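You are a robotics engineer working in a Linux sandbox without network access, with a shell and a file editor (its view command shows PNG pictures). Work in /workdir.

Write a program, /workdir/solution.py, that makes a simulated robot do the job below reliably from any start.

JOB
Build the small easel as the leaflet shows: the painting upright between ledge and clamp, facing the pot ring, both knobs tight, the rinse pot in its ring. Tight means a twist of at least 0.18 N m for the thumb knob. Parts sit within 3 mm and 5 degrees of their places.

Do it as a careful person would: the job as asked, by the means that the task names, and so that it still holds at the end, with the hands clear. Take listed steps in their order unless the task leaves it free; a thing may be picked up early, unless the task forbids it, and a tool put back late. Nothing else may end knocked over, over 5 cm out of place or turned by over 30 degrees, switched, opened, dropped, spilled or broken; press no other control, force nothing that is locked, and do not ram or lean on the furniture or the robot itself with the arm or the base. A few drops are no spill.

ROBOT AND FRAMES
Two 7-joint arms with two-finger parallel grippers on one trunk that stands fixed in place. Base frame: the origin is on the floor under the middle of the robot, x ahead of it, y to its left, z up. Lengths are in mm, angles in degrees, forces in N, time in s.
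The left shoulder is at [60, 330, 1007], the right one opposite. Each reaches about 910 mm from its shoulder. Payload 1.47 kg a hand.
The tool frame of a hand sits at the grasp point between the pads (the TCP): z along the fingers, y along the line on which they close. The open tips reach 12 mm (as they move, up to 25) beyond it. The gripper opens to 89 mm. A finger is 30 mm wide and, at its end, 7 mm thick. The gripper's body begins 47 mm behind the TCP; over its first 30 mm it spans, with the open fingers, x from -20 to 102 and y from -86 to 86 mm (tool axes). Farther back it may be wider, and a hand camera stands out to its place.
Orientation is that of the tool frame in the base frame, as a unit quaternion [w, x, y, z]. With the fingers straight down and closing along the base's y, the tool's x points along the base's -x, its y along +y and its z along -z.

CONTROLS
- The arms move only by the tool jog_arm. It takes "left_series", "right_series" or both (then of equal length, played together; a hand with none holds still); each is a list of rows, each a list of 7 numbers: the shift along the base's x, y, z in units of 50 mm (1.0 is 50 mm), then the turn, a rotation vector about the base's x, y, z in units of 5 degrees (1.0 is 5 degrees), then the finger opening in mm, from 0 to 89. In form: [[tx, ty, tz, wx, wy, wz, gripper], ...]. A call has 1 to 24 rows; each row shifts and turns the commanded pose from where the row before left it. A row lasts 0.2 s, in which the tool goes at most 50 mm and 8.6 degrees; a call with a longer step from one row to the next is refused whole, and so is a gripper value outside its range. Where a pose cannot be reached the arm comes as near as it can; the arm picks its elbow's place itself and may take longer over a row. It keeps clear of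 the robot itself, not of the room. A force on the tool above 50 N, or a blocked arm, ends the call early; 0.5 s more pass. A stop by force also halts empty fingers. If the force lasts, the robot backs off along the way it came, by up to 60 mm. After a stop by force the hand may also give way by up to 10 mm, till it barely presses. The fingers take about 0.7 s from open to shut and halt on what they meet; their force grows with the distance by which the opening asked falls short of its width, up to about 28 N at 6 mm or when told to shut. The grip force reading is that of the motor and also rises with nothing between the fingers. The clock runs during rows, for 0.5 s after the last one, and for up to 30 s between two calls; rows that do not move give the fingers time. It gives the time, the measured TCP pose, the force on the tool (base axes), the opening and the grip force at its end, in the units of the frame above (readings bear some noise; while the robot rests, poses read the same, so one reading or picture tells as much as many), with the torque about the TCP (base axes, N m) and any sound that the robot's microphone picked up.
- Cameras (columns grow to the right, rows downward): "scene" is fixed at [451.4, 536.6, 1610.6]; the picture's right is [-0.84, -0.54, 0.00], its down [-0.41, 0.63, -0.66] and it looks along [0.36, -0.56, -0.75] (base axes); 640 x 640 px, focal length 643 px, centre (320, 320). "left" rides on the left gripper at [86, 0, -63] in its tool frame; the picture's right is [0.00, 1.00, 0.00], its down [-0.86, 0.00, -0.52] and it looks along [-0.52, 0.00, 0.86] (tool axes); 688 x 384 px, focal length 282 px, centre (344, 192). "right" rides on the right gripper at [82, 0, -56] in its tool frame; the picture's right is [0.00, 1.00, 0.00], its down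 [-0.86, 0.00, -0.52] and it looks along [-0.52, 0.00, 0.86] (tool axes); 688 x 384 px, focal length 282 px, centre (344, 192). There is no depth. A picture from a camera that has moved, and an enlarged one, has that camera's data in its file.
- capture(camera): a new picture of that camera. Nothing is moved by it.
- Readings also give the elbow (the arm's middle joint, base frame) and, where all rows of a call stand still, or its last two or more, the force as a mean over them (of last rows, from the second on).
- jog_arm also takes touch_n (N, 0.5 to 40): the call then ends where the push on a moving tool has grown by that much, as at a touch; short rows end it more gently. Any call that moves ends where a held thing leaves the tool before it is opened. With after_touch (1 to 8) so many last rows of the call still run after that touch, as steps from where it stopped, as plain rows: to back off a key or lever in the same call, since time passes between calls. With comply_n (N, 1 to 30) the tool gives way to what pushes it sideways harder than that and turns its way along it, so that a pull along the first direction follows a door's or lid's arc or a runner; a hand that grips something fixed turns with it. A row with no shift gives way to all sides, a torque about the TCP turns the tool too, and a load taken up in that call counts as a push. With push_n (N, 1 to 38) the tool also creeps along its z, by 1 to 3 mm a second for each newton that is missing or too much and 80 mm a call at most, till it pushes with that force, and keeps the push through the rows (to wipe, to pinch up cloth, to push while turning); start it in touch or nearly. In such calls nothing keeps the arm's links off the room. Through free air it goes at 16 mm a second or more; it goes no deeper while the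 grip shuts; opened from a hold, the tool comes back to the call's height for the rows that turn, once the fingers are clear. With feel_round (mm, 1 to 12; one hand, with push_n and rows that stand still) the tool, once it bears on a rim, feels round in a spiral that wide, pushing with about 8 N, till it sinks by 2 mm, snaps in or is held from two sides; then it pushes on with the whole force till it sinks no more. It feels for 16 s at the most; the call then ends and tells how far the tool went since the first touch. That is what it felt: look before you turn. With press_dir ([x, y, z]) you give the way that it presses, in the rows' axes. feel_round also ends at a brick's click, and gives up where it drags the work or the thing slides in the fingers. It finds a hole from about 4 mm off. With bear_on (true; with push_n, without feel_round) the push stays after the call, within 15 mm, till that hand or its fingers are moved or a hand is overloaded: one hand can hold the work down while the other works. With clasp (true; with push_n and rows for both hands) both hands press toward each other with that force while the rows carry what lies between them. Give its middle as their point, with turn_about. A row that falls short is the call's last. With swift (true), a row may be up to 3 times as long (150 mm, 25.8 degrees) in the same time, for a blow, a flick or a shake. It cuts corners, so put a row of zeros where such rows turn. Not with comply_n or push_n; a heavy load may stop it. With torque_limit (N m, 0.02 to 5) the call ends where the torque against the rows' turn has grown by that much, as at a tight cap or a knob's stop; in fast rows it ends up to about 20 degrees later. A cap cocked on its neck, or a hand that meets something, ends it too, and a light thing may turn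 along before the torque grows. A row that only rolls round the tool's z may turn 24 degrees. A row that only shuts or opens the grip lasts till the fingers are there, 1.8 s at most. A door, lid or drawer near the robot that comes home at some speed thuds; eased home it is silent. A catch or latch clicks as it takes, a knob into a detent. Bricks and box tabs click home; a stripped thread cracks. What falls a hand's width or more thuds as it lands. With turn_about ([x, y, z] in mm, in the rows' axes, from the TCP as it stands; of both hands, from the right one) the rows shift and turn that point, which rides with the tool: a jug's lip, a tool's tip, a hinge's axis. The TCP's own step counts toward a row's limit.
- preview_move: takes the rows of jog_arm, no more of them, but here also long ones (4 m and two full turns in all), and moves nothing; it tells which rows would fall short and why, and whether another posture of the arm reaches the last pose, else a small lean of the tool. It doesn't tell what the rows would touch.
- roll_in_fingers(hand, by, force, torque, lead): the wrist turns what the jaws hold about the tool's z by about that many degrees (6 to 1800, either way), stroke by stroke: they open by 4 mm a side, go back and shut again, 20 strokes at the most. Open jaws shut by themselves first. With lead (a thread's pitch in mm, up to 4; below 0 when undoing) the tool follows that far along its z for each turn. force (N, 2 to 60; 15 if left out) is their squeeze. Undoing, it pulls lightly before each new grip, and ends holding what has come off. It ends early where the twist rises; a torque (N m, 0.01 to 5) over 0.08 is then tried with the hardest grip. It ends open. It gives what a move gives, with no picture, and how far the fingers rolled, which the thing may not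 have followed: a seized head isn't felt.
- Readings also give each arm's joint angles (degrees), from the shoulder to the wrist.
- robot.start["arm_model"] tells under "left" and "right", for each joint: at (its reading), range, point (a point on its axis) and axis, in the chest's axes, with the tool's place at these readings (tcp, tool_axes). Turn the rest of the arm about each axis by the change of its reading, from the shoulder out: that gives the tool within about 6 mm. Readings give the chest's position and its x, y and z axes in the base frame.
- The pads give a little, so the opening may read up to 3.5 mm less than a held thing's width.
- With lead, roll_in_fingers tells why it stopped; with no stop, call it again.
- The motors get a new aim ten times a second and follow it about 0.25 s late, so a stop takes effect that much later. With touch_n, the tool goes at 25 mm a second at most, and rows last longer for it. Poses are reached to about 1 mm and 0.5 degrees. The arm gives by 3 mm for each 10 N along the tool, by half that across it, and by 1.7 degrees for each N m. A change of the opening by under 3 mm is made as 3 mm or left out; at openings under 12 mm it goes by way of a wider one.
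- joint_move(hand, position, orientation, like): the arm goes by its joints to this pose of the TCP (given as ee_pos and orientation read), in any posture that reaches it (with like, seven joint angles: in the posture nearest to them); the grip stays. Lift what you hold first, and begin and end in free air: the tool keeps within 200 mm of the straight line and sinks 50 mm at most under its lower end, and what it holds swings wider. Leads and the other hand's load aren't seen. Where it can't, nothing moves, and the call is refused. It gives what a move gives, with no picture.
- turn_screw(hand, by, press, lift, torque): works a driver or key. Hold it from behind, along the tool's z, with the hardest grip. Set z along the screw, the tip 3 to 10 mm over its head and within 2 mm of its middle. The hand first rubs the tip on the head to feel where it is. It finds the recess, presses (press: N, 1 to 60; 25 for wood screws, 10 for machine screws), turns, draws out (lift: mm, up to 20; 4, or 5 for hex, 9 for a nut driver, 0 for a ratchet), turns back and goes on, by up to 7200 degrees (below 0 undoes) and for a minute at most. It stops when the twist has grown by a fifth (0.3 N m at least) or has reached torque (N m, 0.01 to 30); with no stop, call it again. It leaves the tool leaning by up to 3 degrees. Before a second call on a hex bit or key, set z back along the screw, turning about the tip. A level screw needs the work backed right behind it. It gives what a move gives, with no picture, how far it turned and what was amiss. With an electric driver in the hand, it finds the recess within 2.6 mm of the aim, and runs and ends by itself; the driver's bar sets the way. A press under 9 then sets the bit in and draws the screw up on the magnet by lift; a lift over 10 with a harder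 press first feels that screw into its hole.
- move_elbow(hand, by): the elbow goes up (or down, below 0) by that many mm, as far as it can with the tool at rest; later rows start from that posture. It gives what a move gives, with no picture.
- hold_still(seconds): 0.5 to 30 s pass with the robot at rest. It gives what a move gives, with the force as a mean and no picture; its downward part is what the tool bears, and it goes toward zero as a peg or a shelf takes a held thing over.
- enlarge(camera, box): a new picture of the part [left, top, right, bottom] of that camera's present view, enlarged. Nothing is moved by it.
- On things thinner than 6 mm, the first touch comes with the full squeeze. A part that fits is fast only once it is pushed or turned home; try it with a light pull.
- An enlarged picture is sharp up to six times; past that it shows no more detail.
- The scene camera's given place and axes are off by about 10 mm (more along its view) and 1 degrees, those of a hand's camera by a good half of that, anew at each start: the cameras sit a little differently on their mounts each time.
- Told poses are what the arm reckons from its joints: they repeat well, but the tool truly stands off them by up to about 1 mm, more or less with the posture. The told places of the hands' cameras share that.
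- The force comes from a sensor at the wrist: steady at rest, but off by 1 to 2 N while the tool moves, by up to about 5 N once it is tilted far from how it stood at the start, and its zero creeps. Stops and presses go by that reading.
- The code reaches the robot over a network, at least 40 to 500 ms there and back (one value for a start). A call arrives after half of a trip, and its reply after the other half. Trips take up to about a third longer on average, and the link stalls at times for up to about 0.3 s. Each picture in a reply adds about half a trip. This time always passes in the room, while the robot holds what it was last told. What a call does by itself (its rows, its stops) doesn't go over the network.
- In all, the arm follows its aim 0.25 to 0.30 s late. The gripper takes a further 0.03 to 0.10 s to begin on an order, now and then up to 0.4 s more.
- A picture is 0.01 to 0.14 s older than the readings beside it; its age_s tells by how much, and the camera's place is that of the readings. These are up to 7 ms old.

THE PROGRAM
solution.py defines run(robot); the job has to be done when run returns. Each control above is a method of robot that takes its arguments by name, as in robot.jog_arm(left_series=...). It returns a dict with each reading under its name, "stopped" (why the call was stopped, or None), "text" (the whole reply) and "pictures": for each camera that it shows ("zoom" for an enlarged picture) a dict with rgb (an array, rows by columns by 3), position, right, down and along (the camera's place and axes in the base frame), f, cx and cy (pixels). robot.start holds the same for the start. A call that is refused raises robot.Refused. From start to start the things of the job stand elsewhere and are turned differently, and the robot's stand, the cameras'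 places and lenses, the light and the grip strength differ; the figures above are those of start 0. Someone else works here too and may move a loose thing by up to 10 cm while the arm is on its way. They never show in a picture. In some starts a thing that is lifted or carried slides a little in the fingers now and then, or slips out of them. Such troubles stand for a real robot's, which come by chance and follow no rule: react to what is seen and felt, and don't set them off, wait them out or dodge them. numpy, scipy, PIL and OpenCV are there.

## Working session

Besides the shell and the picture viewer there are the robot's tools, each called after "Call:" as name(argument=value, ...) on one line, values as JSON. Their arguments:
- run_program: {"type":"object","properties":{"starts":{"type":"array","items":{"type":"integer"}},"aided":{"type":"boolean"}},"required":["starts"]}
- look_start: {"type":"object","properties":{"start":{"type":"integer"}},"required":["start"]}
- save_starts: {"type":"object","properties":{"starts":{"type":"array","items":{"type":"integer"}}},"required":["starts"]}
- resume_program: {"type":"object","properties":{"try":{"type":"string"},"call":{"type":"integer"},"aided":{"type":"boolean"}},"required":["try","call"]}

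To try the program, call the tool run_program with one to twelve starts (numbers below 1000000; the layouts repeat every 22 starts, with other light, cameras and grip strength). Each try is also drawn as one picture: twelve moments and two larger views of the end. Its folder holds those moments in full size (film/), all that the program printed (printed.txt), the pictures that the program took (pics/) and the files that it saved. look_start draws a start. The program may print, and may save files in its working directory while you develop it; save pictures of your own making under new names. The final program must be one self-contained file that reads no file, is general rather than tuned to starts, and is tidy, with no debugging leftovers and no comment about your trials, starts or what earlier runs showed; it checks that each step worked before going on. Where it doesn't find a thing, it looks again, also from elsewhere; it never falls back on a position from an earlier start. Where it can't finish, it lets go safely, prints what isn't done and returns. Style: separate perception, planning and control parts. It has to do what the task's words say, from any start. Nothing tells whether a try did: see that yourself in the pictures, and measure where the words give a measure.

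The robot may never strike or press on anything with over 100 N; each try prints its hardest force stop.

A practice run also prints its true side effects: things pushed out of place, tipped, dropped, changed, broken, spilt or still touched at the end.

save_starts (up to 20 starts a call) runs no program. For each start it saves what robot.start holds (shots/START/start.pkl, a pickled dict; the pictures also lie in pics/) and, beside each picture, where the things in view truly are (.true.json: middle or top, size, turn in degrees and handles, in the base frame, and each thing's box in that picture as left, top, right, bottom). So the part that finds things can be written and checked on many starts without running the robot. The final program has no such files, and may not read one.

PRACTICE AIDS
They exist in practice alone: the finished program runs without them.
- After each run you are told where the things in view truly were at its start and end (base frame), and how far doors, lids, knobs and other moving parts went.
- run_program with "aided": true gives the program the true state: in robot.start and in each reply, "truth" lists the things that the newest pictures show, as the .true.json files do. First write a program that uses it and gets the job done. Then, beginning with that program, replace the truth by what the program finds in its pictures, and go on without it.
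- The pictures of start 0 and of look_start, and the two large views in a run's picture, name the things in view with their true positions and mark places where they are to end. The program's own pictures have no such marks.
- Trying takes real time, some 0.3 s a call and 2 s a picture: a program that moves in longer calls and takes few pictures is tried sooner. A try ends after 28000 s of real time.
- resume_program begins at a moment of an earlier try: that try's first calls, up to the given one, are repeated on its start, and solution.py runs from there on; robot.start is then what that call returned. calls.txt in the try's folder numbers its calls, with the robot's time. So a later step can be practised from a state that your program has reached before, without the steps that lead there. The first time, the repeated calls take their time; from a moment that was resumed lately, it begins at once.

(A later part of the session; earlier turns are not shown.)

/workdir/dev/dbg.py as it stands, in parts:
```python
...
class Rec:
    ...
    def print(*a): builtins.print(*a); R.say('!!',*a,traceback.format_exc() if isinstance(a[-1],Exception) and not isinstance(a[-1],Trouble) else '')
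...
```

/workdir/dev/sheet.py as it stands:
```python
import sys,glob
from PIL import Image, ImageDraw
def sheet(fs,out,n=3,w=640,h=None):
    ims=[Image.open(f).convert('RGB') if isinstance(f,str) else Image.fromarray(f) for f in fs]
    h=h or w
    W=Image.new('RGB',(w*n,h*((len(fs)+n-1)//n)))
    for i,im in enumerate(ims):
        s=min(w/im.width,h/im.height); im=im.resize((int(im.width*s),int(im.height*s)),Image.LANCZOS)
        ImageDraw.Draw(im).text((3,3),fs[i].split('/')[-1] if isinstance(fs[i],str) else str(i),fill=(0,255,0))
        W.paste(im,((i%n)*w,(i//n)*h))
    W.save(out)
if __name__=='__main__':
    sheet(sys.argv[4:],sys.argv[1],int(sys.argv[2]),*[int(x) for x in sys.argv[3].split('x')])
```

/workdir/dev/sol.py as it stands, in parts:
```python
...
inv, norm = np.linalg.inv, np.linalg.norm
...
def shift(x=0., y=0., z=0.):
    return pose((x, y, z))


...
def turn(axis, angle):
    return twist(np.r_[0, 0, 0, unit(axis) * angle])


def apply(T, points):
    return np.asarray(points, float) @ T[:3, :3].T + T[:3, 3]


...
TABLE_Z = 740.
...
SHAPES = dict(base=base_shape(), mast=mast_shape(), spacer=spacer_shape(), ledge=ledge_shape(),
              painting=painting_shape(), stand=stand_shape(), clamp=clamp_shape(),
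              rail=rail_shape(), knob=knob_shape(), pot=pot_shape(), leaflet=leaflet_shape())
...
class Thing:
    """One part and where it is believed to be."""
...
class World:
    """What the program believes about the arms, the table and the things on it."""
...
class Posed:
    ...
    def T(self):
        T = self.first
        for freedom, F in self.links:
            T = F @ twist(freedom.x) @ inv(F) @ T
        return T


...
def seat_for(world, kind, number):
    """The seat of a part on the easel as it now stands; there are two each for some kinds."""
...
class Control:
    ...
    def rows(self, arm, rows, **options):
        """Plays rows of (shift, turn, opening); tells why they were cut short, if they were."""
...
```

View /workdir/runs/036_start100/film.png

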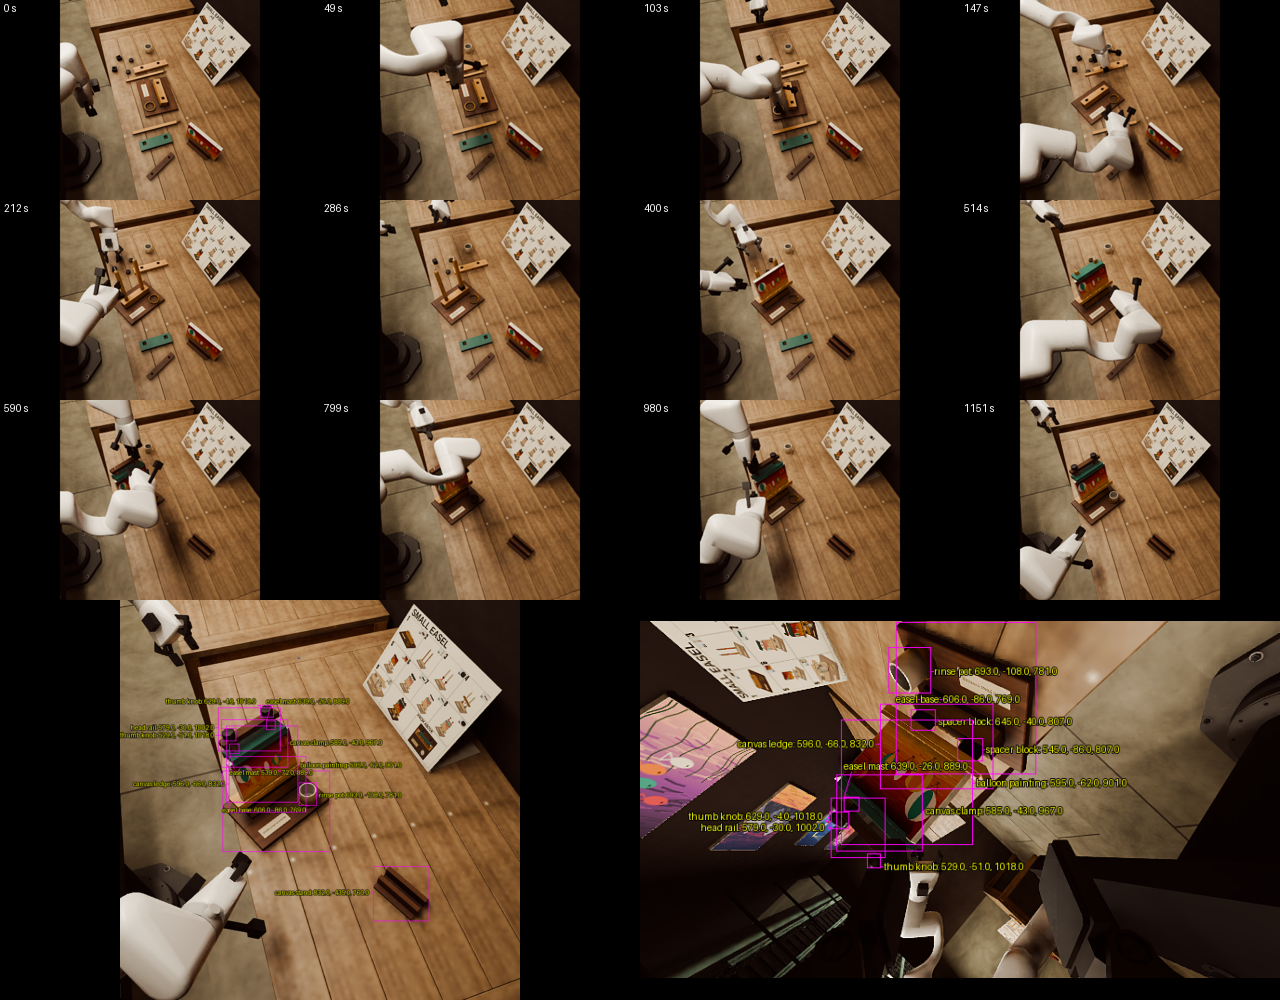

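```bash
cd /workdir/dev; cat > chk.py <<'EOF'
# end truth (base, masts, spacers, ledge, painting, clamp, rail, pot, knobs) against the seats
import sys,re; from sol import *
np.set_printoptions(precision=1,suppress=True)
ORDER='base mast spacer mast spacer ledge painting clamp rail pot knob knob'.split()
for line in open(sys.argv[1]):
    name,rest=line.split(':'); rows=[list(map(float,r.split())) for r in rest.split(';')]
    best=None
    for dyaw in np.arange(-.5,.51,.1):
        B=shift(*rows[0][:2],TABLE_Z)@turn(Z,rows[0][3]+dyaw); w=World({}); w.things=[Thing('base',B)]
        for k in(0,1):
            t=Thing('mast',seat_for(w,'mast',k).T); t.place=k; w.things.append(t)
        out=[]
        for kind,r in zip(ORDER[1:],rows[1:]):
            m=SHAPES[kind].middle
            d=min((B[:3,:3].T@(r[:3]-apply(seat_for(w,kind,k).T,m)) for k in(0,1)),key=norm)
            period=dict(mast=90,spacer=90,rail=180,pot=1,knob=1).get(kind,360)
            out.append((kind,d,abs((r[3]-rows[0][3]+period/2)%period-period/2)))
        s=sum(d@d for _,d,_ in out)
        if not best or s<best[0]: best=s,out
    k,d,_=max(best[1],key=lambda o:norm(o[1]))
    print(name,'worst',k,d,'%.1f mm'%norm(d),'| worst turn %.0f'%max(o[2] for o in best[1]),'|',' '.join('%s%.1f'%(o[0][:2],norm(o[1])) for o in best[1]))
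EOF
cat > /tmp/e036.txt <<'EOF'
95:603 -85 769 20;538 -64 889 -160;543 -79 807 -70;641 -27 889 20;647 -42 807 -70;596 -63 832 20;595 -59 901 20;586 -38 966 20;581 -25 1002 20;689 -114 781 -8;529 -41 1017 0;633 -4 1017 0
96:605 -91 769 25;637 -30 889 -65;545 -91 807 -65;538 -77 889 24;644 -45 807 -65;596 -70 832 25;595 -66 901 25;584 -47 967 25;578 -34 1002 26;693 -112 781 0;528 -55 1017 0;627 -8 1017 0
97:606 -99 769 30;632 -34 889 -60;545 -103 807 -150;537 -90 889 30;641 -48 807 -60;594 -78 832 30;591 -75 901 30;581 -55 966 30;573 -43 1001 30;694 -112 781 0;525 -68 1017 0;620 -13 1017 0
98:605 -86 769 20;539 -65 889 20;648 -42 807 -70;642 -27 889 20;544 -80 807 -160;597 -64 832 20;597 -59 901 20;588 -38 966 20;583 -26 1002 21;689 -114 781 0;531 -41 1017 0;634 -4 1017 0
99:607 -84 769 25;540 -69 889 -65;646 -37 807 -65;639 -23 889 25;546 -84 807 -155;598 -63 832 25;596 -59 901 25;586 -39 966 25;580 -27 1002 26;695 -106 781 0;629 -1 1017 0;529 -47 1017 0
100:606 -86 769 25;639 -26 889 -66;645 -40 807 -65;539 -72 889 23;545 -86 807 -155;596 -66 832 25;595 -62 901 25;585 -43 967 25;579 -30 1002 25;693 -108 781 0;529 -51 1018 0;629 -4 1018 0
101:604 -98 769 25;636 -37 889 -65;544 -98 807 -155;537 -83 889 25;643 -51 807 25;595 -77 832 25;592 -74 901 25;583 -53 966 25;576 -40 1001 25;692 -118 781 0;626 -14 1017 0;526 -61 1017 0
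102:605 -97 769 25;538 -82 889 25;544 -96 807 -66;637 -36 889 25;644 -50 807 -65;595 -76 832 25;592 -73 901 25;584 -52 966 25;578 -39 1002 25;692 -118 781 0;527 -59 1017 0;627 -13 1017 0
EOF
python3 chk.py /tmp/e036.txt; grep -h "roll_" ../runs/035_start8[45]/log.txt | cut -c1-420
```

```text
95 worst painting [1.2 1.7 0.2] 2.1 mm | worst turn 0 | ma0.8 sp0.5 ma0.4 sp0.9 le1.1 pa2.1 cl1.2 ra0.9 po1.3 kn1.1 kn1.2
96 worst painting [1.5 1.4 0.2] 2.1 mm | worst turn 1 | ma0.2 sp0.7 ma0.5 sp0.7 le1.0 pa2.1 cl0.6 ra0.6 po0.9 kn1.7 kn1.3
97 worst painting [-0.9  2.8  0.2] 3.0 mm | worst turn 0 | ma1.6 sp1.4 ma0.8 sp1.2 le1.9 pa3.0 cl1.8 ra2.2 po0.7 kn1.6 kn1.5
98 worst painting [1.7 2.6 0.2] 3.1 mm | worst turn 1 | ma0.7 sp1.0 ma1.3 sp0.7 le1.1 pa3.1 cl2.1 ra0.7 po1.2 kn1.7 kn1.4
99 worst painting [0.5 1.8 0.2] 1.9 mm | worst turn 1 | ma0.6 sp0.5 ma0.4 sp0.3 le0.9 pa1.9 cl0.9 ra0.7 po1.2 kn1.2 kn1.1
100 worst knob [-0.1 -2.3 -0.1] 2.3 mm | worst turn 2 | ma1.1 sp0.5 ma0.7 sp0.3 le0.8 pa0.9 cl1.5 ra1.6 po0.7 kn2.3 kn1.8
101 worst rail [-0.6  1.  -1.4] 1.8 mm | worst turn 0 | ma0.1 sp0.7 ma0.9 sp0.3 le1.0 pa1.5 cl0.9 ra1.8 po1.2 kn1.3 kn1.2
102 worst painting [-1.7  1.7  0.2] 2.4 mm | worst turn 1 | ma0.6 sp0.8 ma0.4 sp0.5 le1.0 pa2.4 cl0.9 ra0.7 po0.3 kn1.5 kn1.3
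  331 roll_ l by=1080 lead=1 torque=0.27   t=619 p [627.9, 17.8, 1039.0] F [-0.2, -0.1, 0.1] g 41.6  ['fingers rolled: 950.0', 'strokes: 6']
  332 roll_ l by=1080 lead=1 torque=0.27   t=680 p [630.0, 16.7, 1037.5] F [-0.2, -0.1, 0.1] g 41.6  ['fingers rolled: 900.0', 'strokes: 6']
  333 roll_ l by=1080 lead=1 torque=0.27   t=706 p [629.6, 16.7, 1037.6] F [-0.1, -0.1, 0.2] g 41.6 STOP the twist at the wrist rose to the torque asked for ['fingers rolled: 149.0', 'strokes: 3']
  394 roll_ l by=1080 lead=1 torque=0.27   t=862 p [526.8, -28.9, 1039.6] F [-0.2, -0.2, 0.1] g 41.6  ['fingers rolled: 950.0', 'strokes: 6']
  395 roll_ l by=1080 lead=1 torque=0.27   t=924 p [525.8, -31.1, 1037.4] F [0.0, -0.2, 0.2] g 41.6  ['fingers rolled: 930.0', 'strokes: 6']
  396 roll_ l by=1080 lead=1 torque=0.27   t=949 p [525.4, -30.7, 1036.7] F [-0.1, -0.3, 0.2] g 41.6 STOP the twist at the wrist rose to the torque asked for ['fingers rolled: 123.0', 'strokes: 3']
  306 roll_ l by=1080 lead=1 torque=0.27   t=645 p [620.4, 21.9, 1039.9] F [-0.1, -0.4, -0.6] g 44.8  ['fingers rolled: 960.0', 'strokes: 6']
  307 roll_ l by=1080 lead=1 torque=0.27   t=706 p [621.1, 20.9, 1038.4] F [0.1, -0.3, -0.3] g 44.8  ['fingers rolled: 900.0', 'strokes: 6']
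  308 roll_ l by=1080 lead=1 torque=0.27   t=730 p [621.1, 21.2, 1038.2] F [0.2, -0.2, -0.1] g 44.5 STOP the twist at the wrist rose to the torque asked for ['fingers rolled: 140.0', 'strokes: 3']
  368 roll_ l by=1080 lead=1 torque=0.27   t=895 p [522.6, -34.7, 1038.6] F [0.1, 0.0, 0.0] g 41.4  ['fingers rolled: 960.0', 'strokes: 6']
  369 roll_ l by=1080 lead=1 torque=0.27   t=956 p [524.1, -35.3, 1035.6] F [0.1, -0.3, 0.2] g 41.4  ['fingers rolled: 900.0', 'strokes: 6']
  370 roll_ l by=1080 lead=1 torque=0.27   t=981 p [523.8, -34.2, 1034.7] F [0.2, -0.1, -0.3] g 41.4 STOP the twist at the wrist rose to the torque asked for ['fingers rolled: 146.0', 'strokes: 3']
```

```bash
cd /workdir/runs; for d in 033_* 034_* 035_*; do echo "$d first: $(grep -E '^# after_placing True painting' $d/log.txt | head -1 | grep -oE 'pai\[[^]]*\]') last: $(grep -E '^# (inspect|after_placing)' $d/log.txt | tail -1 | grep -oE '(pai|cla)\[[^]]*\]' | tr '\n' ' ') nudges: $(grep -E '^# nudge' $d/log.txt | cut -c9-20 | tr '\n' ' ')"; done
```

```text
033_start1008 first: pai[-0.1  0.3  0.  -0.8 -0.2 -0.1] last: cla[ 0.4  0.8  0.1 -1.2 -0.1  0.1] pai[ 0.4  0.5  0.2  0.5 -0.5  0.7]  nudges: ((0, -7, 100 ((0, -31.7,  ((0, -7, 100 ((0, -31.7,  ((0, -7, 100 ((0, -31.7,  
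033_start78 first: pai[ 1.1  1.   0.  -0.7 -0.1 -0.1] last: cla[-0.4  0.9  0.2 -0.2 -0.2 -0.1] pai[ 1.6  1.8  0.1 -0.  -0.5  0.6]  nudges: ((0, -7, 100 ((0, -31.7,  ((np.float64 ((np.float64 ((0, -7, 100 ((0, -31.7,  ((0, -7, 100 ((0, -31.7,  
033_start81 first: pai[ 0.3  0.4  0.  -0.6 -0.2 -0.3] last: cla[ 0.4  0.9  0.3  0.1 -0.1  0. ] pai[ 1.1  1.3  0.2 -0.5 -0.4  0.5]  nudges: ((0, -7, 100 ((0, -31.7,  ((0, -7, 100 ((0, -31.7,  
033_start82 first: pai[-0.2  0.2  0.  -0.9 -0.   0.3] last: cla[ 0.7  0.4  0.2 -1.2 -0.1  0.2] pai[-0.8  0.8  0.1 -0.1 -0.1  0.1]  nudges: ((0, -7, 100 ((0, -31.7,  ((0, -7, 100 ((0, -31.7,  ((0, -7, 100 ((0, -31.7,  
033_start83 first: pai[-0.3  0.2  0.  -1.   0.  -0. ] last: cla[ 0.   0.6  0.1 -0.7 -0.1  0.1] pai[-0.2  1.   0.1 -0.1 -0.1  0.4]  nudges: ((0, -7, 100 ((0, -31.7,  ((0, -7, 100 ((0, -31.7,  ((0, -7, 100 ((0, -31.7,  
033_start84 first: pai[-0.2  0.8  0.  -0.6 -0.2 -0.3] last: cla[-0.9  0.7  0.3 -1.6 -0.   0. ] pai[ 0.2  0.6  0.1  0.1 -0.4  0. ]  nudges: ((0, -7, 100 ((0, -31.7,  ((0, -7, 100 ((0, -31.7,  
033_start85 first: pai[ 1.5  1.2 -0.   0.5  0.1  0.3] last: cla[-0.4  1.   0.1 -0.3 -0.   0.1] pai[ 0.3  1.6  0.2 -0.5  0.2  0.6]  nudges: ((0, -7, 100 ((0, -31.7,  ((0, -7, 100 ((0, -31.7,  
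033_start86 first: pai[ 0.3  0.5  0.  -0.6  0.   0.1] last: cla[ 0.1  0.4  0.2 -1.9  0.1 -0.1] pai[-0.   0.8  0.1 -0.2  0.1 -0.3]  nudges: ((0, -7, 100 ((0, -31.7,  ((0, -7, 100 ((0, -31.7,  ((0, -7, 100 ((0, -31.7,  
034_start87 first: pai[ 0.6  0.5  0.  -0.7 -0.2 -0.3] last: cla[ 0.4  0.5  0.2 -1.6 -0.   0. ] pai[ 0.7  0.1  0.2  0.5 -0.4  0. ]  nudges: ((0, -7, 100 ((0, -31.7,  ((0, -7, 100 ((0, -31.7,  
034_start88 first: pai[ 0.5  0.7  0.  -0.7 -0.2 -0.2] last: cla[ 0.7  0.4  0.3 -1.8  0.   0.2] pai[ 1.5  0.8  0.1 -0.3 -0.3  0. ]  nudges: ((0, -7, 100 ((0, -31.7,  ((0, -7, 100 ((0, -31.7,  ((0, -7, 100 ((0, -31.7,  
034_start89 first: pai[-1.9 -0.3  0.  -0.7 -0.2 -0.4] last: pai[ 0.1  0.8  0.1 -0.1 -0.3  0.6] cla[ 0.1  0.8  0.  -0.6  0.  -0. ]  nudges: ((np.float64 ((0, -7, 100 ((0, -31.7,  ((0, -7, 100 ((0, -31.7,  ((0, -7, 100 ((0, -31.7,  
034_start90 first: pai[ 0.2 -0.2  0.  -1.  -0.1 -0.6] last: cla[ 0.1  1.1  0.4 -1.1 -0.1  0.1] pai[ 0.1  1.3  0.3 -0.6 -0.3  0.4]  nudges: ((0, -7, 100 ((0, -31.7,  ((0, -7, 100 ((0, -31.7,  
034_start91 first: pai[ 0.4  0.6  0.  -0.8  0.   0. ] last: cla[ 0.2  0.8  0.2 -0.2 -0.  -0.1] pai[ 1.1  1.2  0.2 -0.4 -0.   0.2]  nudges: ((0, -7, 100 ((0, -31.7,  ((0, -7, 100 ((0, -31.7,  
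034_start92 first: pai[-0.2 -0.7  0.  -1.6 -0.3  0.3] last: cla[-0.3  0.8  0.2 -0.4 -0.2 -0.1] pai[ 0.7  1.1  0.1 -0.1 -0.6  0. ]  nudges: ((0, -7, 100 ((0, -31.7,  ((0, -7, 100 ((0, -31.7,  ((0, -7, 100 ((0, -31.7,  
034_start93 first: pai[-0.6  0.4  0.  -0.8 -0.1  0.3] last: cla[ 0.1  0.4  0.  -1.7 -0.1  0.1] pai[-0.5  0.6  0.  -0.4 -0.1  0.3]  nudges: 
034_start94 first: pai[ 0.1  1.   0.   0.  -0.3  0.2] last: cla[ 0.4  0.8  0.3 -0.8 -0.1  0.1] pai[ 1.   1.   0.2 -0.3 -0.4  0.2]  nudges: ((0, -7, 100 ((0, -31.7,  ((0, -7, 100 ((0, -31.7,  ((0, -7, 100 ((0, -31.7,  
035_start78 first: pai[-1.   1.3  0.   0.  -0.1 -0.1] last: cla[ 0.2  0.8  0.2 -0.3 -0.1 -0.1] pai[ 1.3  2.1  0.1 -0.1 -0.2  0.9]  nudges: ((np.float64 ((0, -7, 100 ((0, -31.7,  ((0, -7, 100 ((0, -31.7,  ((0, -7, 100 ((0, -31.7,  
035_start80 first: pai[ 0.1  0.6  0.  -0.7 -0.3 -0.2] last: cla[ 0.7  0.6  0.5 -2.3  0.   0.1] pai[ 0.5  0.5  0.2  0.5 -0.4  0. ]  nudges: ((0, -7, 100 ((0, -31.7,  ((0, -7, 100 ((0, -31.7,  
035_start81 first: pai[-1.  -0.   0.  -0.7 -0.1 -0.7] last: cla[ 0.8  0.5  0.2 -1.9 -0.1 -0.2] pai[-1.4  1.6  0.2 -0.4 -0.2  0.3]  nudges: ((0, -7, 100 ((0, -31.7,  ((0, -7, 100 ((0, -31.7,  ((0, -7, 100 ((0, -31.7,  
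035_start83 first: pai[-0.4 -0.1  0.  -1.1 -0.3 -0.5] last: cla[-0.9  0.4  0.  -0.7 -0.   0.1] pai[-0.4 -0.1  0.1  0.8 -0.5  0.2]  nudges: ((0, -7, 100 ((0, -31.7,  ((0, -7, 100 ((0, -31.7,  
035_start84 first: pai[-0.1  0.6  0.  -0.6 -0.1 -0.1] last: cla[-0.6  0.6  0.3 -2.  -0.1  0.1] pai[-0.6  0.8  0.2 -0.1 -0.2  0. ]  nudges: ((0, -7, 100 ((0, -31.7,  ((0, -7, 100 ((0, -31.7,  ((0, -7, 100 ((0, -31.7,  
035_start85 first: pai[-1.3 -0.3 -0.  -0.8 -0.2  0.1] last: cla[ 0.4  0.7  0.1 -0.3 -0.   0. ] pai[-0.7  0.7  0.1  0.1 -0.2  0.9]  nudges: ((0, -7, 100 ((0, -31.7,  ((0, -7, 100 ((0, -31.7,  
035_start86 first: pai[ 0.6  0.5  0.  -0.6 -0.1  0.1] last: cla[-0.2  0.5  0.3 -2.  -0.2  0.1] pai[ 0.1  0.6  0.1 -0.2 -0.3 -0.3]  nudges: ((0, -7, 100 ((0, -31.7,  ((0, -7, 100 ((0, -31.7,  
035_start93 first: pai[-1.3  0.8  0.  -0.4  0.1 -0.1] last: cla[ 0.1  0.9  0.1 -1.2 -0.1  0.2] pai[-0.9  1.   0.2 -0.  -0.1 -0.2]  nudges: ((0, -7, 100 ((0, -31.7,  ((0, -7, 100 ((0, -31.7,  
```

Call:
run_program(starts=[103,104,105,106,107,108,109,110])

```text
start 103: the program ran to its end; ended at 960 s after 443 calls; force stops 0; side effects: none; picture: runs/037_start103/film.png
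truly, at the start (base frame, mm): easel base middle [653.0, -103.0, 769.0], turned -91.0 degrees; easel mast middle [668.0, 74.0, 748.0], turned -99.0 degrees; spacer block middle [593.0, 236.0, 753.0], turned -85.0 degrees; easel mast middle [726.0, -265.0, 748.0], turned -88.0 degrees; spacer block middle [533.0, 286.0, 753.0], turned -118.0 degrees; canvas ledge middle [627.0, 152.0, 750.0], turned -1.0 degrees; balloon painting middle [830.0, -395.0, 813.0], turned -63.0 degrees; canvas clamp middle [601.0, -349.0, 750.0], turned 8.0 degrees; head rail middle [596.0, -448.0, 747.0], turned -22.0 degrees; rinse pot middle [753.0, 222.0, 765.0], turned -79.0 degrees; thumb knob middle [657.0, 216.0, 749.0], turned -92.0 degrees; thumb knob middle [680.0, 314.0, 749.0], turned -71.0 degrees
truly, at the end (base frame, mm): easel base middle [604.0, -92.0, 769.0], turned 20.0 degrees; easel mast middle [538.0, -71.0, 889.0], turned -160.0 degrees; spacer block middle [648.0, -49.0, 807.0], turned -70.0 degrees; easel mast middle [642.0, -34.0, 889.0], turned 20.0 degrees; spacer block middle [544.0, -86.0, 807.0], turned -70.0 degrees; canvas ledge middle [596.0, -70.0, 832.0], turned 20.0 degrees; balloon painting middle [595.0, -66.0, 901.0], turned 20.0 degrees; canvas clamp middle [588.0, -44.0, 966.0], turned 20.0 degrees; head rail middle [582.0, -31.0, 1002.0], turned 20.0 degrees; rinse pot middle [690.0, -121.0, 781.0], turned -7.0 degrees; thumb knob middle [530.0, -47.0, 1017.0], turned -120.0 degrees; thumb knob middle [633.0, -10.0, 1017.0], turned -165.0 degrees; canvas stand middle [830.0, -395.0, 760.0], turned -63.0 degrees
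The easel is built.

start 104: the program ran to its end; ended at 980 s after 451 calls; force stops 0; side effects: none; picture: runs/037_start104/film.png
truly, at the start (base frame, mm): easel base middle [663.0, -87.0, 769.0], turned -95.0 degrees; easel mast middle [705.0, 87.0, 748.0], turned -93.0 degrees; spacer block middle [528.0, 200.0, 753.0], turned -112.0 degrees; easel mast middle [713.0, -262.0, 748.0], turned -96.0 degrees; spacer block middle [542.0, 269.0, 753.0], turned -50.0 degrees; canvas ledge middle [689.0, 155.0, 750.0], turned 4.0 degrees; balloon painting middle [907.0, -328.0, 813.0], turned -99.0 degrees; canvas clamp middle [622.0, -333.0, 750.0], turned -4.0 degrees; head rail middle [691.0, -446.0, 747.0], turned 8.0 degrees; rinse pot middle [734.0, 272.0, 765.0], turned -79.0 degrees; thumb knob middle [660.0, 228.0, 749.0], turned -84.0 degrees; thumb knob middle [660.0, 300.0, 749.0], turned -102.0 degrees
truly, at the end (base frame, mm): easel base middle [605.0, -81.0, 769.0], turned 25.0 degrees; easel mast middle [637.0, -20.0, 889.0], turned -65.0 degrees; spacer block middle [644.0, -34.0, 807.0], turned -65.0 degrees; easel mast middle [537.0, -66.0, 889.0], turned 25.0 degrees; spacer block middle [544.0, -81.0, 807.0], turned -65.0 degrees; canvas ledge middle [595.0, -60.0, 832.0], turned 25.0 degrees; balloon painting middle [594.0, -56.0, 901.0], turned 25.0 degrees; canvas clamp middle [584.0, -36.0, 966.0], turned 25.0 degrees; head rail middle [577.0, -24.0, 1002.0], turned 25.0 degrees; rinse pot middle [692.0, -103.0, 781.0], turned -1.0 degrees; thumb knob middle [627.0, 2.0, 1017.0], turned -95.0 degrees; thumb knob middle [527.0, -44.0, 1017.0], turned -104.0 degrees
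Trouble: the spacer lies elsewhere
The easel is built.

start 105: the program ran to its end; ended at 1184 s after 448 calls; force stops 0; side effects: none; picture: runs/037_start105/film.png
truly, at the start (base frame, mm): easel base middle [697.0, -105.0, 769.0], turned -83.0 degrees; easel mast middle [688.0, 62.0, 748.0], turned -95.0 degrees; spacer block middle [518.0, 140.0, 753.0], turned -100.0 degrees; easel mast middle [640.0, -284.0, 748.0], turned -99.0 degrees; spacer block middle [584.0, 315.0, 753.0], turned -85.0 degrees; canvas ledge middle [671.0, 151.0, 750.0], turned -5.0 degrees; balloon painting middle [890.0, -335.0, 813.0], turned -101.0 degrees; canvas clamp middle [686.0, -358.0, 750.0], turned 2.0 degrees; head rail middle [771.0, -478.0, 747.0], turned 12.0 degrees; rinse pot middle [764.0, 293.0, 765.0], turned -94.0 degrees; thumb knob middle [688.0, 232.0, 749.0], turned -72.0 degrees; thumb knob middle [669.0, 331.0, 749.0], turned -96.0 degrees
truly, at the end (base frame, mm): easel base middle [604.0, -111.0, 769.0], turned 25.0 degrees; easel mast middle [637.0, -51.0, 889.0], turned -65.0 degrees; spacer block middle [643.0, -65.0, 807.0], turned -65.0 degrees; easel mast middle [537.0, -97.0, 889.0], turned 24.0 degrees; spacer block middle [543.0, -111.0, 807.0], turned -65.0 degrees; canvas ledge middle [594.0, -91.0, 832.0], turned 25.0 degrees; balloon painting middle [594.0, -87.0, 901.0], turned 25.0 degrees; canvas clamp middle [583.0, -68.0, 967.0], turned 25.0 degrees; head rail middle [577.0, -55.0, 1002.0], turned 25.0 degrees; rinse pot middle [691.0, -132.0, 781.0], turned -34.0 degrees; thumb knob middle [527.0, -76.0, 1018.0], turned -167.0 degrees; thumb knob middle [627.0, -29.0, 1018.0], turned -176.0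 degrees
The easel is built.

start 106: the program ran to its end; ended at 1064 s after 415 calls; force stops 0; side effects: none; picture: runs/037_start106/film.png
truly, at the start (base frame, mm): easel base middle [702.0, -94.0, 769.0], turned -110.0 degrees; easel mast middle [649.0, 88.0, 748.0], turned -87.0 degrees; spacer block middle [679.0, 278.0, 753.0], turned -103.0 degrees; easel mast middle [685.0, -275.0, 748.0], turned -90.0 degrees; spacer block middle [569.0, 276.0, 753.0], turned -112.0 degrees; canvas ledge middle [660.0, 150.0, 750.0], turned 1.0 degrees; balloon painting middle [904.0, -321.0, 813.0], turned -96.0 degrees; canvas clamp middle [592.0, -347.0, 750.0], turned 18.0 degrees; head rail middle [640.0, -460.0, 747.0], turned 1.0 degrees; rinse pot middle [780.0, 251.0, 765.0], turned -62.0 degrees; thumb knob middle [645.0, 217.0, 749.0], turned -91.0 degrees; thumb knob middle [734.0, 321.0, 749.0], turned -114.0 degrees
truly, at the end (base frame, mm): easel base middle [606.0, -80.0, 769.0], turned 25.0 degrees; easel mast middle [638.0, -18.0, 889.0], turned -65.0 degrees; spacer block middle [645.0, -33.0, 807.0], turned -65.0 degrees; easel mast middle [538.0, -65.0, 889.0], turned 25.0 degrees; spacer block middle [545.0, -79.0, 807.0], turned -65.0 degrees; canvas ledge middle [596.0, -58.0, 832.0], turned 25.0 degrees; balloon painting middle [594.0, -55.0, 901.0], turned 25.0 degrees; canvas clamp middle [584.0, -34.0, 966.0], turned 25.0 degrees; head rail middle [578.0, -22.0, 1002.0], turned 26.0 degrees; rinse pot middle [692.0, -101.0, 781.0], turned 10.0 degrees; thumb knob middle [528.0, -42.0, 1017.0], turned -151.0 degrees; thumb knob middle [627.0, 4.0, 1017.0], turned 165.0 degrees
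The easel is built.

start 107: the program ran to its end; ended at 1122 s after 485 calls; force stops 0; side effects: none; picture: runs/037_start107/film.png
truly, at the start (base frame, mm): easel base middle [676.0, -116.0, 769.0], turned -99.0 degrees; easel mast middle [701.0, 61.0, 748.0], turned -85.0 degrees; spacer block middle [639.0, 276.0, 753.0], turned -97.0 degrees; easel mast middle [638.0, -295.0, 748.0], turned -87.0 degrees; spacer block middle [537.0, 222.0, 753.0], turned -72.0 degrees; canvas ledge middle [676.0, 155.0, 750.0], turned -2.0 degrees; balloon painting middle [796.0, -482.0, 813.0], turned -83.0 degrees; canvas clamp middle [616.0, -361.0, 750.0], turned 3.0 degrees; head rail middle [637.0, -437.0, 747.0], turned 12.0 degrees; rinse pot middle [770.0, 263.0, 765.0], turned -109.0 degrees; thumb knob middle [670.0, 222.0, 749.0], turned -101.0 degrees; thumb knob middle [688.0, 323.0, 749.0], turned -84.0 degrees
truly, at the end (base frame, mm): easel base middle [604.0, -103.0, 769.0], turned 30.0 degrees; easel mast middle [632.0, -39.0, 889.0], turned -60.0 degrees; spacer block middle [640.0, -53.0, 807.0], turned -61.0 degrees; easel mast middle [536.0, -93.0, 889.0], turned 30.0 degrees; spacer block middle [544.0, -107.0, 807.0], turned -151.0 degrees; canvas ledge middle [593.0, -82.0, 832.0], turned 29.0 degrees; balloon painting middle [590.0, -79.0, 901.0], turned 29.0 degrees; canvas clamp middle [580.0, -59.0, 966.0], turned 29.0 degrees; head rail middle [572.0, -47.0, 1002.0], turned 30.0 degrees; rinse pot middle [692.0, -116.0, 781.0], turned -31.0 degrees; thumb knob middle [523.0, -72.0, 1017.0], turned 170.0 degrees; thumb knob middle [619.0, -17.0, 1017.0], turned -175.0 degrees; canvas stand middle [796.0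, -482.0, 760.0], turned -83.0 degrees
Trouble: the mast is not where it was
The easel is built.

start 108: the program ran to its end; ended at 475 s after 257 calls; force stops 0; side effects: none; picture: runs/037_start108/film.png
truly, at the start (base frame, mm): easel base middle [661.0, -88.0, 769.0], turned -81.0 degrees; easel mast middle [686.0, 75.0, 748.0], turned -90.0 degrees; spacer block middle [566.0, 217.0, 753.0], turned -76.0 degrees; easel mast middle [655.0, -265.0, 748.0], turned -99.0 degrees; spacer block middle [671.0, 300.0, 753.0], turned -109.0 degrees; canvas ledge middle [679.0, 133.0, 750.0], turned 4.0 degrees; balloon painting middle [866.0, -436.0, 813.0], turned -94.0 degrees; canvas clamp middle [713.0, -352.0, 750.0], turned 13.0 degrees; head rail middle [627.0, -470.0, 747.0], turned -14.0 degrees; rinse pot middle [741.0, 246.0, 765.0], turned -95.0 degrees; thumb knob middle [681.0, 206.0, 749.0], turned -97.0 degrees; thumb knob middle [746.0, 312.0, 749.0], turned -97.0 degrees
truly, at the end (base frame, mm): easel base middle [605.0, -93.0, 769.0], turned 20.0 degrees; easel mast middle [747.0, 47.0, 758.0], turned -160.0 degrees; spacer block middle [566.0, 217.0, 753.0], turned -76.0 degrees; easel mast middle [642.0, -35.0, 889.0], turned 20.0 degrees; spacer block middle [671.0, 300.0, 753.0], turned -109.0 degrees; canvas ledge middle [679.0, 133.0, 750.0], turned 4.0 degrees; balloon painting middle [866.0, -436.0, 813.0], turned -94.0 degrees; canvas clamp middle [713.0, -352.0, 750.0], turned 13.0 degrees; head rail middle [627.0, -470.0, 747.0], turned -14.0 degrees; rinse pot middle [741.0, 246.0, 765.0], turned -95.0 degrees; thumb knob middle [681.0, 206.0, 749.0], turned -97.0 degrees; thumb knob middle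 [746.0, 312.0, 749.0], turned -97.0 degrees
Trouble: the mast slipped out of the left hand
Trouble: the mast is not where it was
Trouble: no mast is to be seen
Trouble: no mast is to be seen
Trouble: no mast is to be seen
Trouble: no mast is to be seen
Trouble: no mast is to be seen
Trouble: no mast is to be seen
Not done: mast, spacer, spacer, ledge, painting, clamp, rail, knob, knob, pot

start 109: the program ran to its end; ended at 1058 s after 461 calls; force stops 0; side effects: none; picture: runs/037_start109/film.png
truly, at the start (base frame, mm): easel base middle [694.0, -113.0, 769.0], turned -82.0 degrees; easel mast middle [628.0, 84.0, 748.0], turned -101.0 degrees; spacer block middle [594.0, 233.0, 753.0], turned -80.0 degrees; easel mast middle [653.0, -297.0, 748.0], turned -93.0 degrees; spacer block middle [665.0, 315.0, 753.0], turned -100.0 degrees; canvas ledge middle [670.0, 159.0, 750.0], turned -1.0 degrees; balloon painting middle [789.0, -453.0, 813.0], turned -92.0 degrees; canvas clamp middle [625.0, -361.0, 750.0], turned -4.0 degrees; head rail middle [581.0, -463.0, 747.0], turned -21.0 degrees; rinse pot middle [755.0, 245.0, 765.0], turned -70.0 degrees; thumb knob middle [656.0, 228.0, 749.0], turned -84.0 degrees; thumb knob middle [729.0, 331.0, 749.0], turned -67.0 degrees; canvas stand middle [789.0, -453.0, 760.0], turned -92.0 degrees
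truly, at the end (base frame, mm): easel base middle [605.0, -87.0, 769.0], turned 25.0 degrees; easel mast middle [637.0, -26.0, 889.0], turned -65.0 degrees; spacer block middle [544.0, -87.0, 807.0], turned -155.0 degrees; easel mast middle [538.0, -73.0, 889.0], turned 25.0 degrees; spacer block middle [644.0, -40.0, 807.0], turned -65.0 degrees; canvas ledge middle [596.0, -66.0, 832.0], turned 25.0 degrees; balloon painting middle [594.0, -62.0, 901.0], turned 25.0 degrees; canvas clamp middle [584.0, -42.0, 966.0], turned 25.0 degrees; head rail middle [578.0, -29.0, 1002.0], turned 25.0 degrees; rinse pot middle [693.0, -108.0, 781.0], turned 22.0 degrees; thumb knob middle [627.0, -3.0, 1017.0], turned -108.0 degrees; thumb knob middle [527.0, -50.0, 1017.0], turned -165.0 degrees; canvas stand middle [785.0, -453.0, 760.0], turned -92.0 degrees
The easel is built.

start 110: the program ran to its end; ended at 947 s after 451 calls; force stops 0; side effects: none; picture: runs/037_start110/film.png
truly, at the start (base frame, mm): easel base middle [721.0, -96.0, 769.0], turned -83.0 degrees; easel mast middle [709.0, 83.0, 748.0], turned -94.0 degrees; spacer block middle [592.0, 213.0, 753.0], turned -94.0 degrees; easel mast middle [659.0, -267.0, 748.0], turned -91.0 degrees; spacer block middle [527.0, 209.0, 753.0], turned -88.0 degrees; canvas ledge middle [670.0, 155.0, 750.0], turned 0.0 degrees; balloon painting middle [929.0, -385.0, 813.0], turned -110.0 degrees; canvas clamp middle [645.0, -334.0, 750.0], turned 5.0 degrees; head rail middle [700.0, -462.0, 747.0], turned 2.0 degrees; rinse pot middle [741.0, 288.0, 765.0], turned -65.0 degrees; thumb knob middle [716.0, 224.0, 749.0], turned -81.0 degrees; thumb knob middle [645.0, 235.0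, 749.0], turned -103.0 degrees
truly, at the end (base frame, mm): easel base middle [605.0, -74.0, 769.0], turned 24.0 degrees; easel mast middle [537.0, -59.0, 889.0], turned -66.0 degrees; spacer block middle [544.0, -73.0, 807.0], turned -65.0 degrees; easel mast middle [637.0, -13.0, 889.0], turned 24.0 degrees; spacer block middle [644.0, -28.0, 807.0], turned -66.0 degrees; canvas ledge middle [595.0, -53.0, 832.0], turned 25.0 degrees; balloon painting middle [594.0, -49.0, 901.0], turned 25.0 degrees; canvas clamp middle [584.0, -29.0, 966.0], turned 25.0 degrees; head rail middle [578.0, -16.0, 1002.0], turned 25.0 degrees; rinse pot middle [692.0, -96.0, 781.0], turned -2.0 degrees; thumb knob middle [527.0, -36.0, 1017.0], turned -159.0 degrees; thumb knob middle [627.0, 9.0, 1017.0], turned -161.0 degrees
Trouble: the pot slipped out of the left hand
The easel is built.
```

View /workdir/runs/037_start108/film.png

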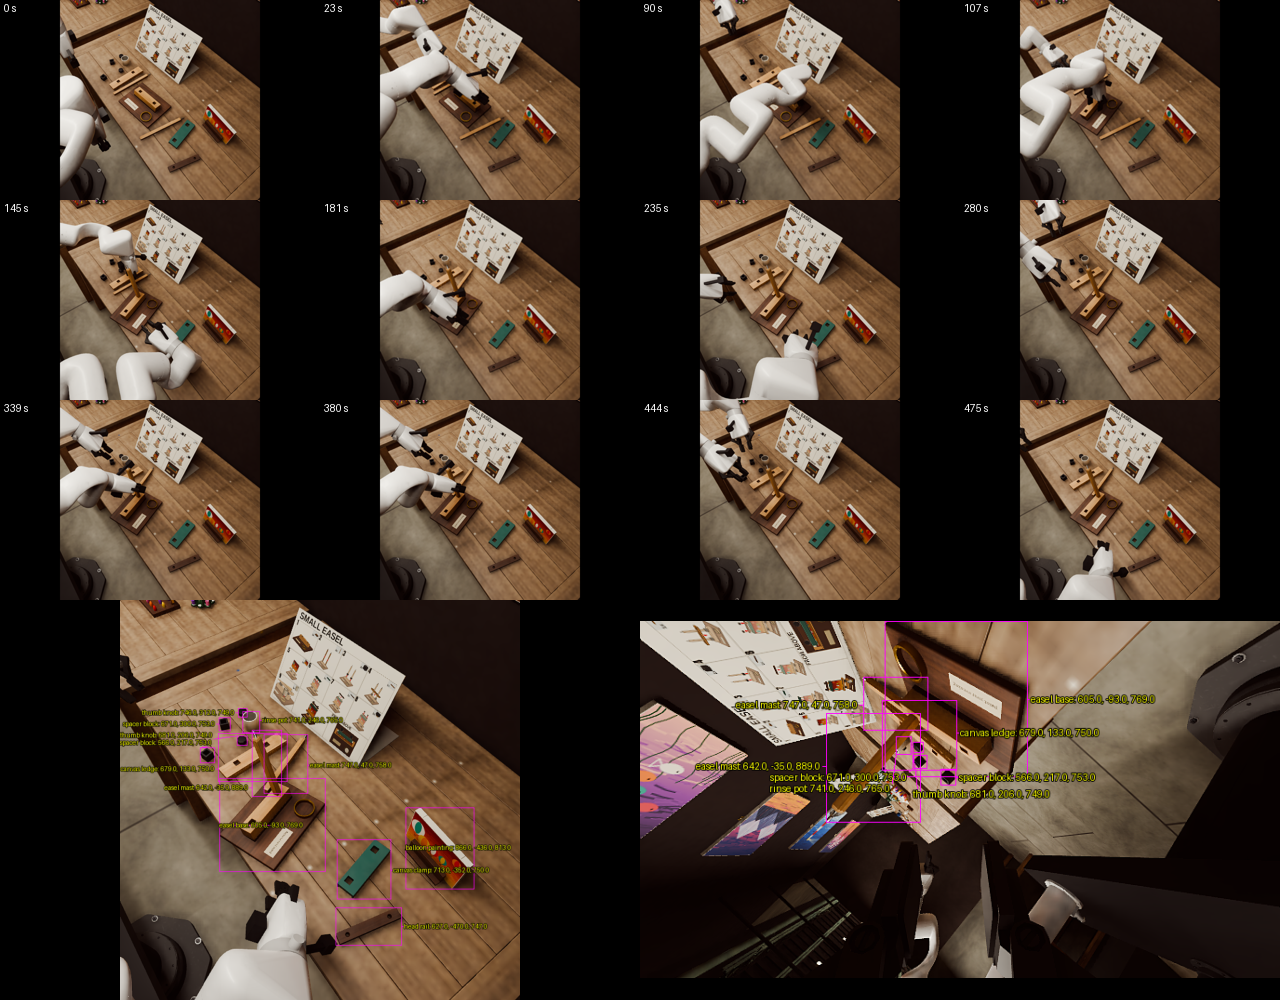

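```bash
cd /workdir/runs/037_start108; sed -n 55,125p calls.txt | tr '\n' ';'; echo; ls pics | grep png | tr '\n' ' ' | cut -c1-2500
```

```text
55 114.5 s jog_arm;56 114.7 s capture;57 115.9 s jog_arm;58 117.9 s jog_arm;59 120.5 s joint_move;60 122.7 s joint_move;61 123.9 s joint_move;62 124.0 s capture;63 124.4 s enlarge;64 124.7 s enlarge;65 125.6 s enlarge;66 125.9 s enlarge;67 127.0 s jog_arm;68 128.5 s jog_arm;69 131.3 s jog_arm;70 132.5 s jog_arm;71 134.2 s jog_arm;72 134.4 s capture;73 134.7 s capture;74 135.0 s enlarge;75 138.4 s joint_move;76 141.2 s joint_move;77 143.7 s joint_move;78 144.8 s jog_arm;79 145.0 s capture;80 145.3 s capture;81 146.4 s enlarge;82 146.7 s enlarge;83 149.8 s jog_arm;84 150.0 s capture;85 151.4 s jog_arm;86 153.3 s jog_arm;87 156.7 s joint_move;88 158.0 s jog_arm;89 160.7 s joint_move;90 160.9 s enlarge;91 162.9 s joint_move;92 163.1 s enlarge;93 163.3 s enlarge;94 166.3 s joint_move;95 166.5 s capture;96 168.6 s joint_move;97 171.4 s joint_move;98 171.6 s capture;99 171.9 s enlarge;100 175.9 s joint_move;101 176.1 s capture;102 180.6 s joint_move;103 180.8 s capture;104 182.9 s joint_move;105 183.1 s capture;106 185.7 s joint_move;107 185.8 s capture;108 186.2 s capture;109 197.8 s joint_move;110 202.7 s joint_move;111 203.8 s jog_arm;112 204.0 s capture;113 204.2 s capture;114 208.4 s joint_move;115 208.6 s enlarge;116 214.4 s joint_move;117 214.6 s enlarge;118 214.9 s enlarge;119 218.2 s joint_move;120 218.4 s capture;121 221.3 s joint_move;122 224.5 s joint_move;123 224.7 s capture;124 228.1 s joint_move;125 228.3 s capture;
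000_left.png 000_right.png 000_scene.png 006_scene.png 009_right.png 013_left.png 017_left.png 019_left.png 021_left.png 024_right.png 027_right.png 031_right.png 035_right.png 037_left.png 041_right.png 042_scene.png 044_right.png 055_right.png 056_scene.png 062_right.png 063_scene.png 064_zoom.png 065_zoom.png 067_right.png 076_right.png 077_zoom.png 078_zoom.png 079_zoom.png 080_zoom.png 087_right.png 088_left.png 089_zoom.png 095_left.png 096_scene.png 097_zoom.png 098_zoom.png 100_left.png 107_zoom.png 110_zoom.png 111_zoom.png 113_left.png 116_right.png 118_zoom.png 120_left.png 122_right.png 125_left.png 127_right.png 128_scene.png 133_left.png 134_scene.png 136_zoom.png 138_zoom.png 139_zoom.png 142_left.png 145_right.png 147_left.png 151_right.png 152_scene.png 154_left.png 157_right.png 159_left.png 161_right.png 162_scene.png 164_zoom.png 166_zoom.png 167_zoom.png 170_left.png 172_right.png 174_left.png 176_right.png 177_scene.png 179_left.png 181_right.png 183_left.png 186_right.png 187_scene.png 189_zoom.png 191_zoom.png 192_zoom.png 194_left.png 197_right.png 199_left.png 201_right.png 202_scene.png 204_left.png 206_right.png 208_left.png 211_right.png 212_scene.png 214_zoom.png 216_zoom.png 217_zoom.png 219_left.png 221_right.png 224_left.png 226_right.png 227_scene.png 229_left.png 231_right.png 233_left.png 236_right.png 237_scene.png 239_zoom.png 241_zoom.png 242_zoom.png 244_left.png 246_right.png 248_left.png 251_right.png 252_scene.png 254_left.png 256_right.png 258_left.png 260_right.png 261_scene.png 263_zoom.png 265_zoom.png 266_zoom.png 268_left.png 270_right.png 272_left.png 275_right.png 276_scene.png 278_left.png 280_right.png 282_left.png 284_right.png 285_scene.png 
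```

```bash
cd /workdir/runs/037_start108/pics; python3 /workdir/dev/sheet.py /tmp/s.png 3 600x335 100_left.png 113_left.png 116_right.png 120_left.png 125_left.png 127_right.png 133_left.png 142_left.png 147_left.png; cat 133_left.json | head -40
```

```text
{"position": [598.8, 448.4, 886.8], "right": [0.9999, -0.0149, -0.0007], "down": [-0.0123, -0.854, 0.5202], "along": [-0.0083, -0.5201, -0.8541], "f": 281.6, "cx": 344.0, "cy": 192.0, "age_s": 0.052}
```

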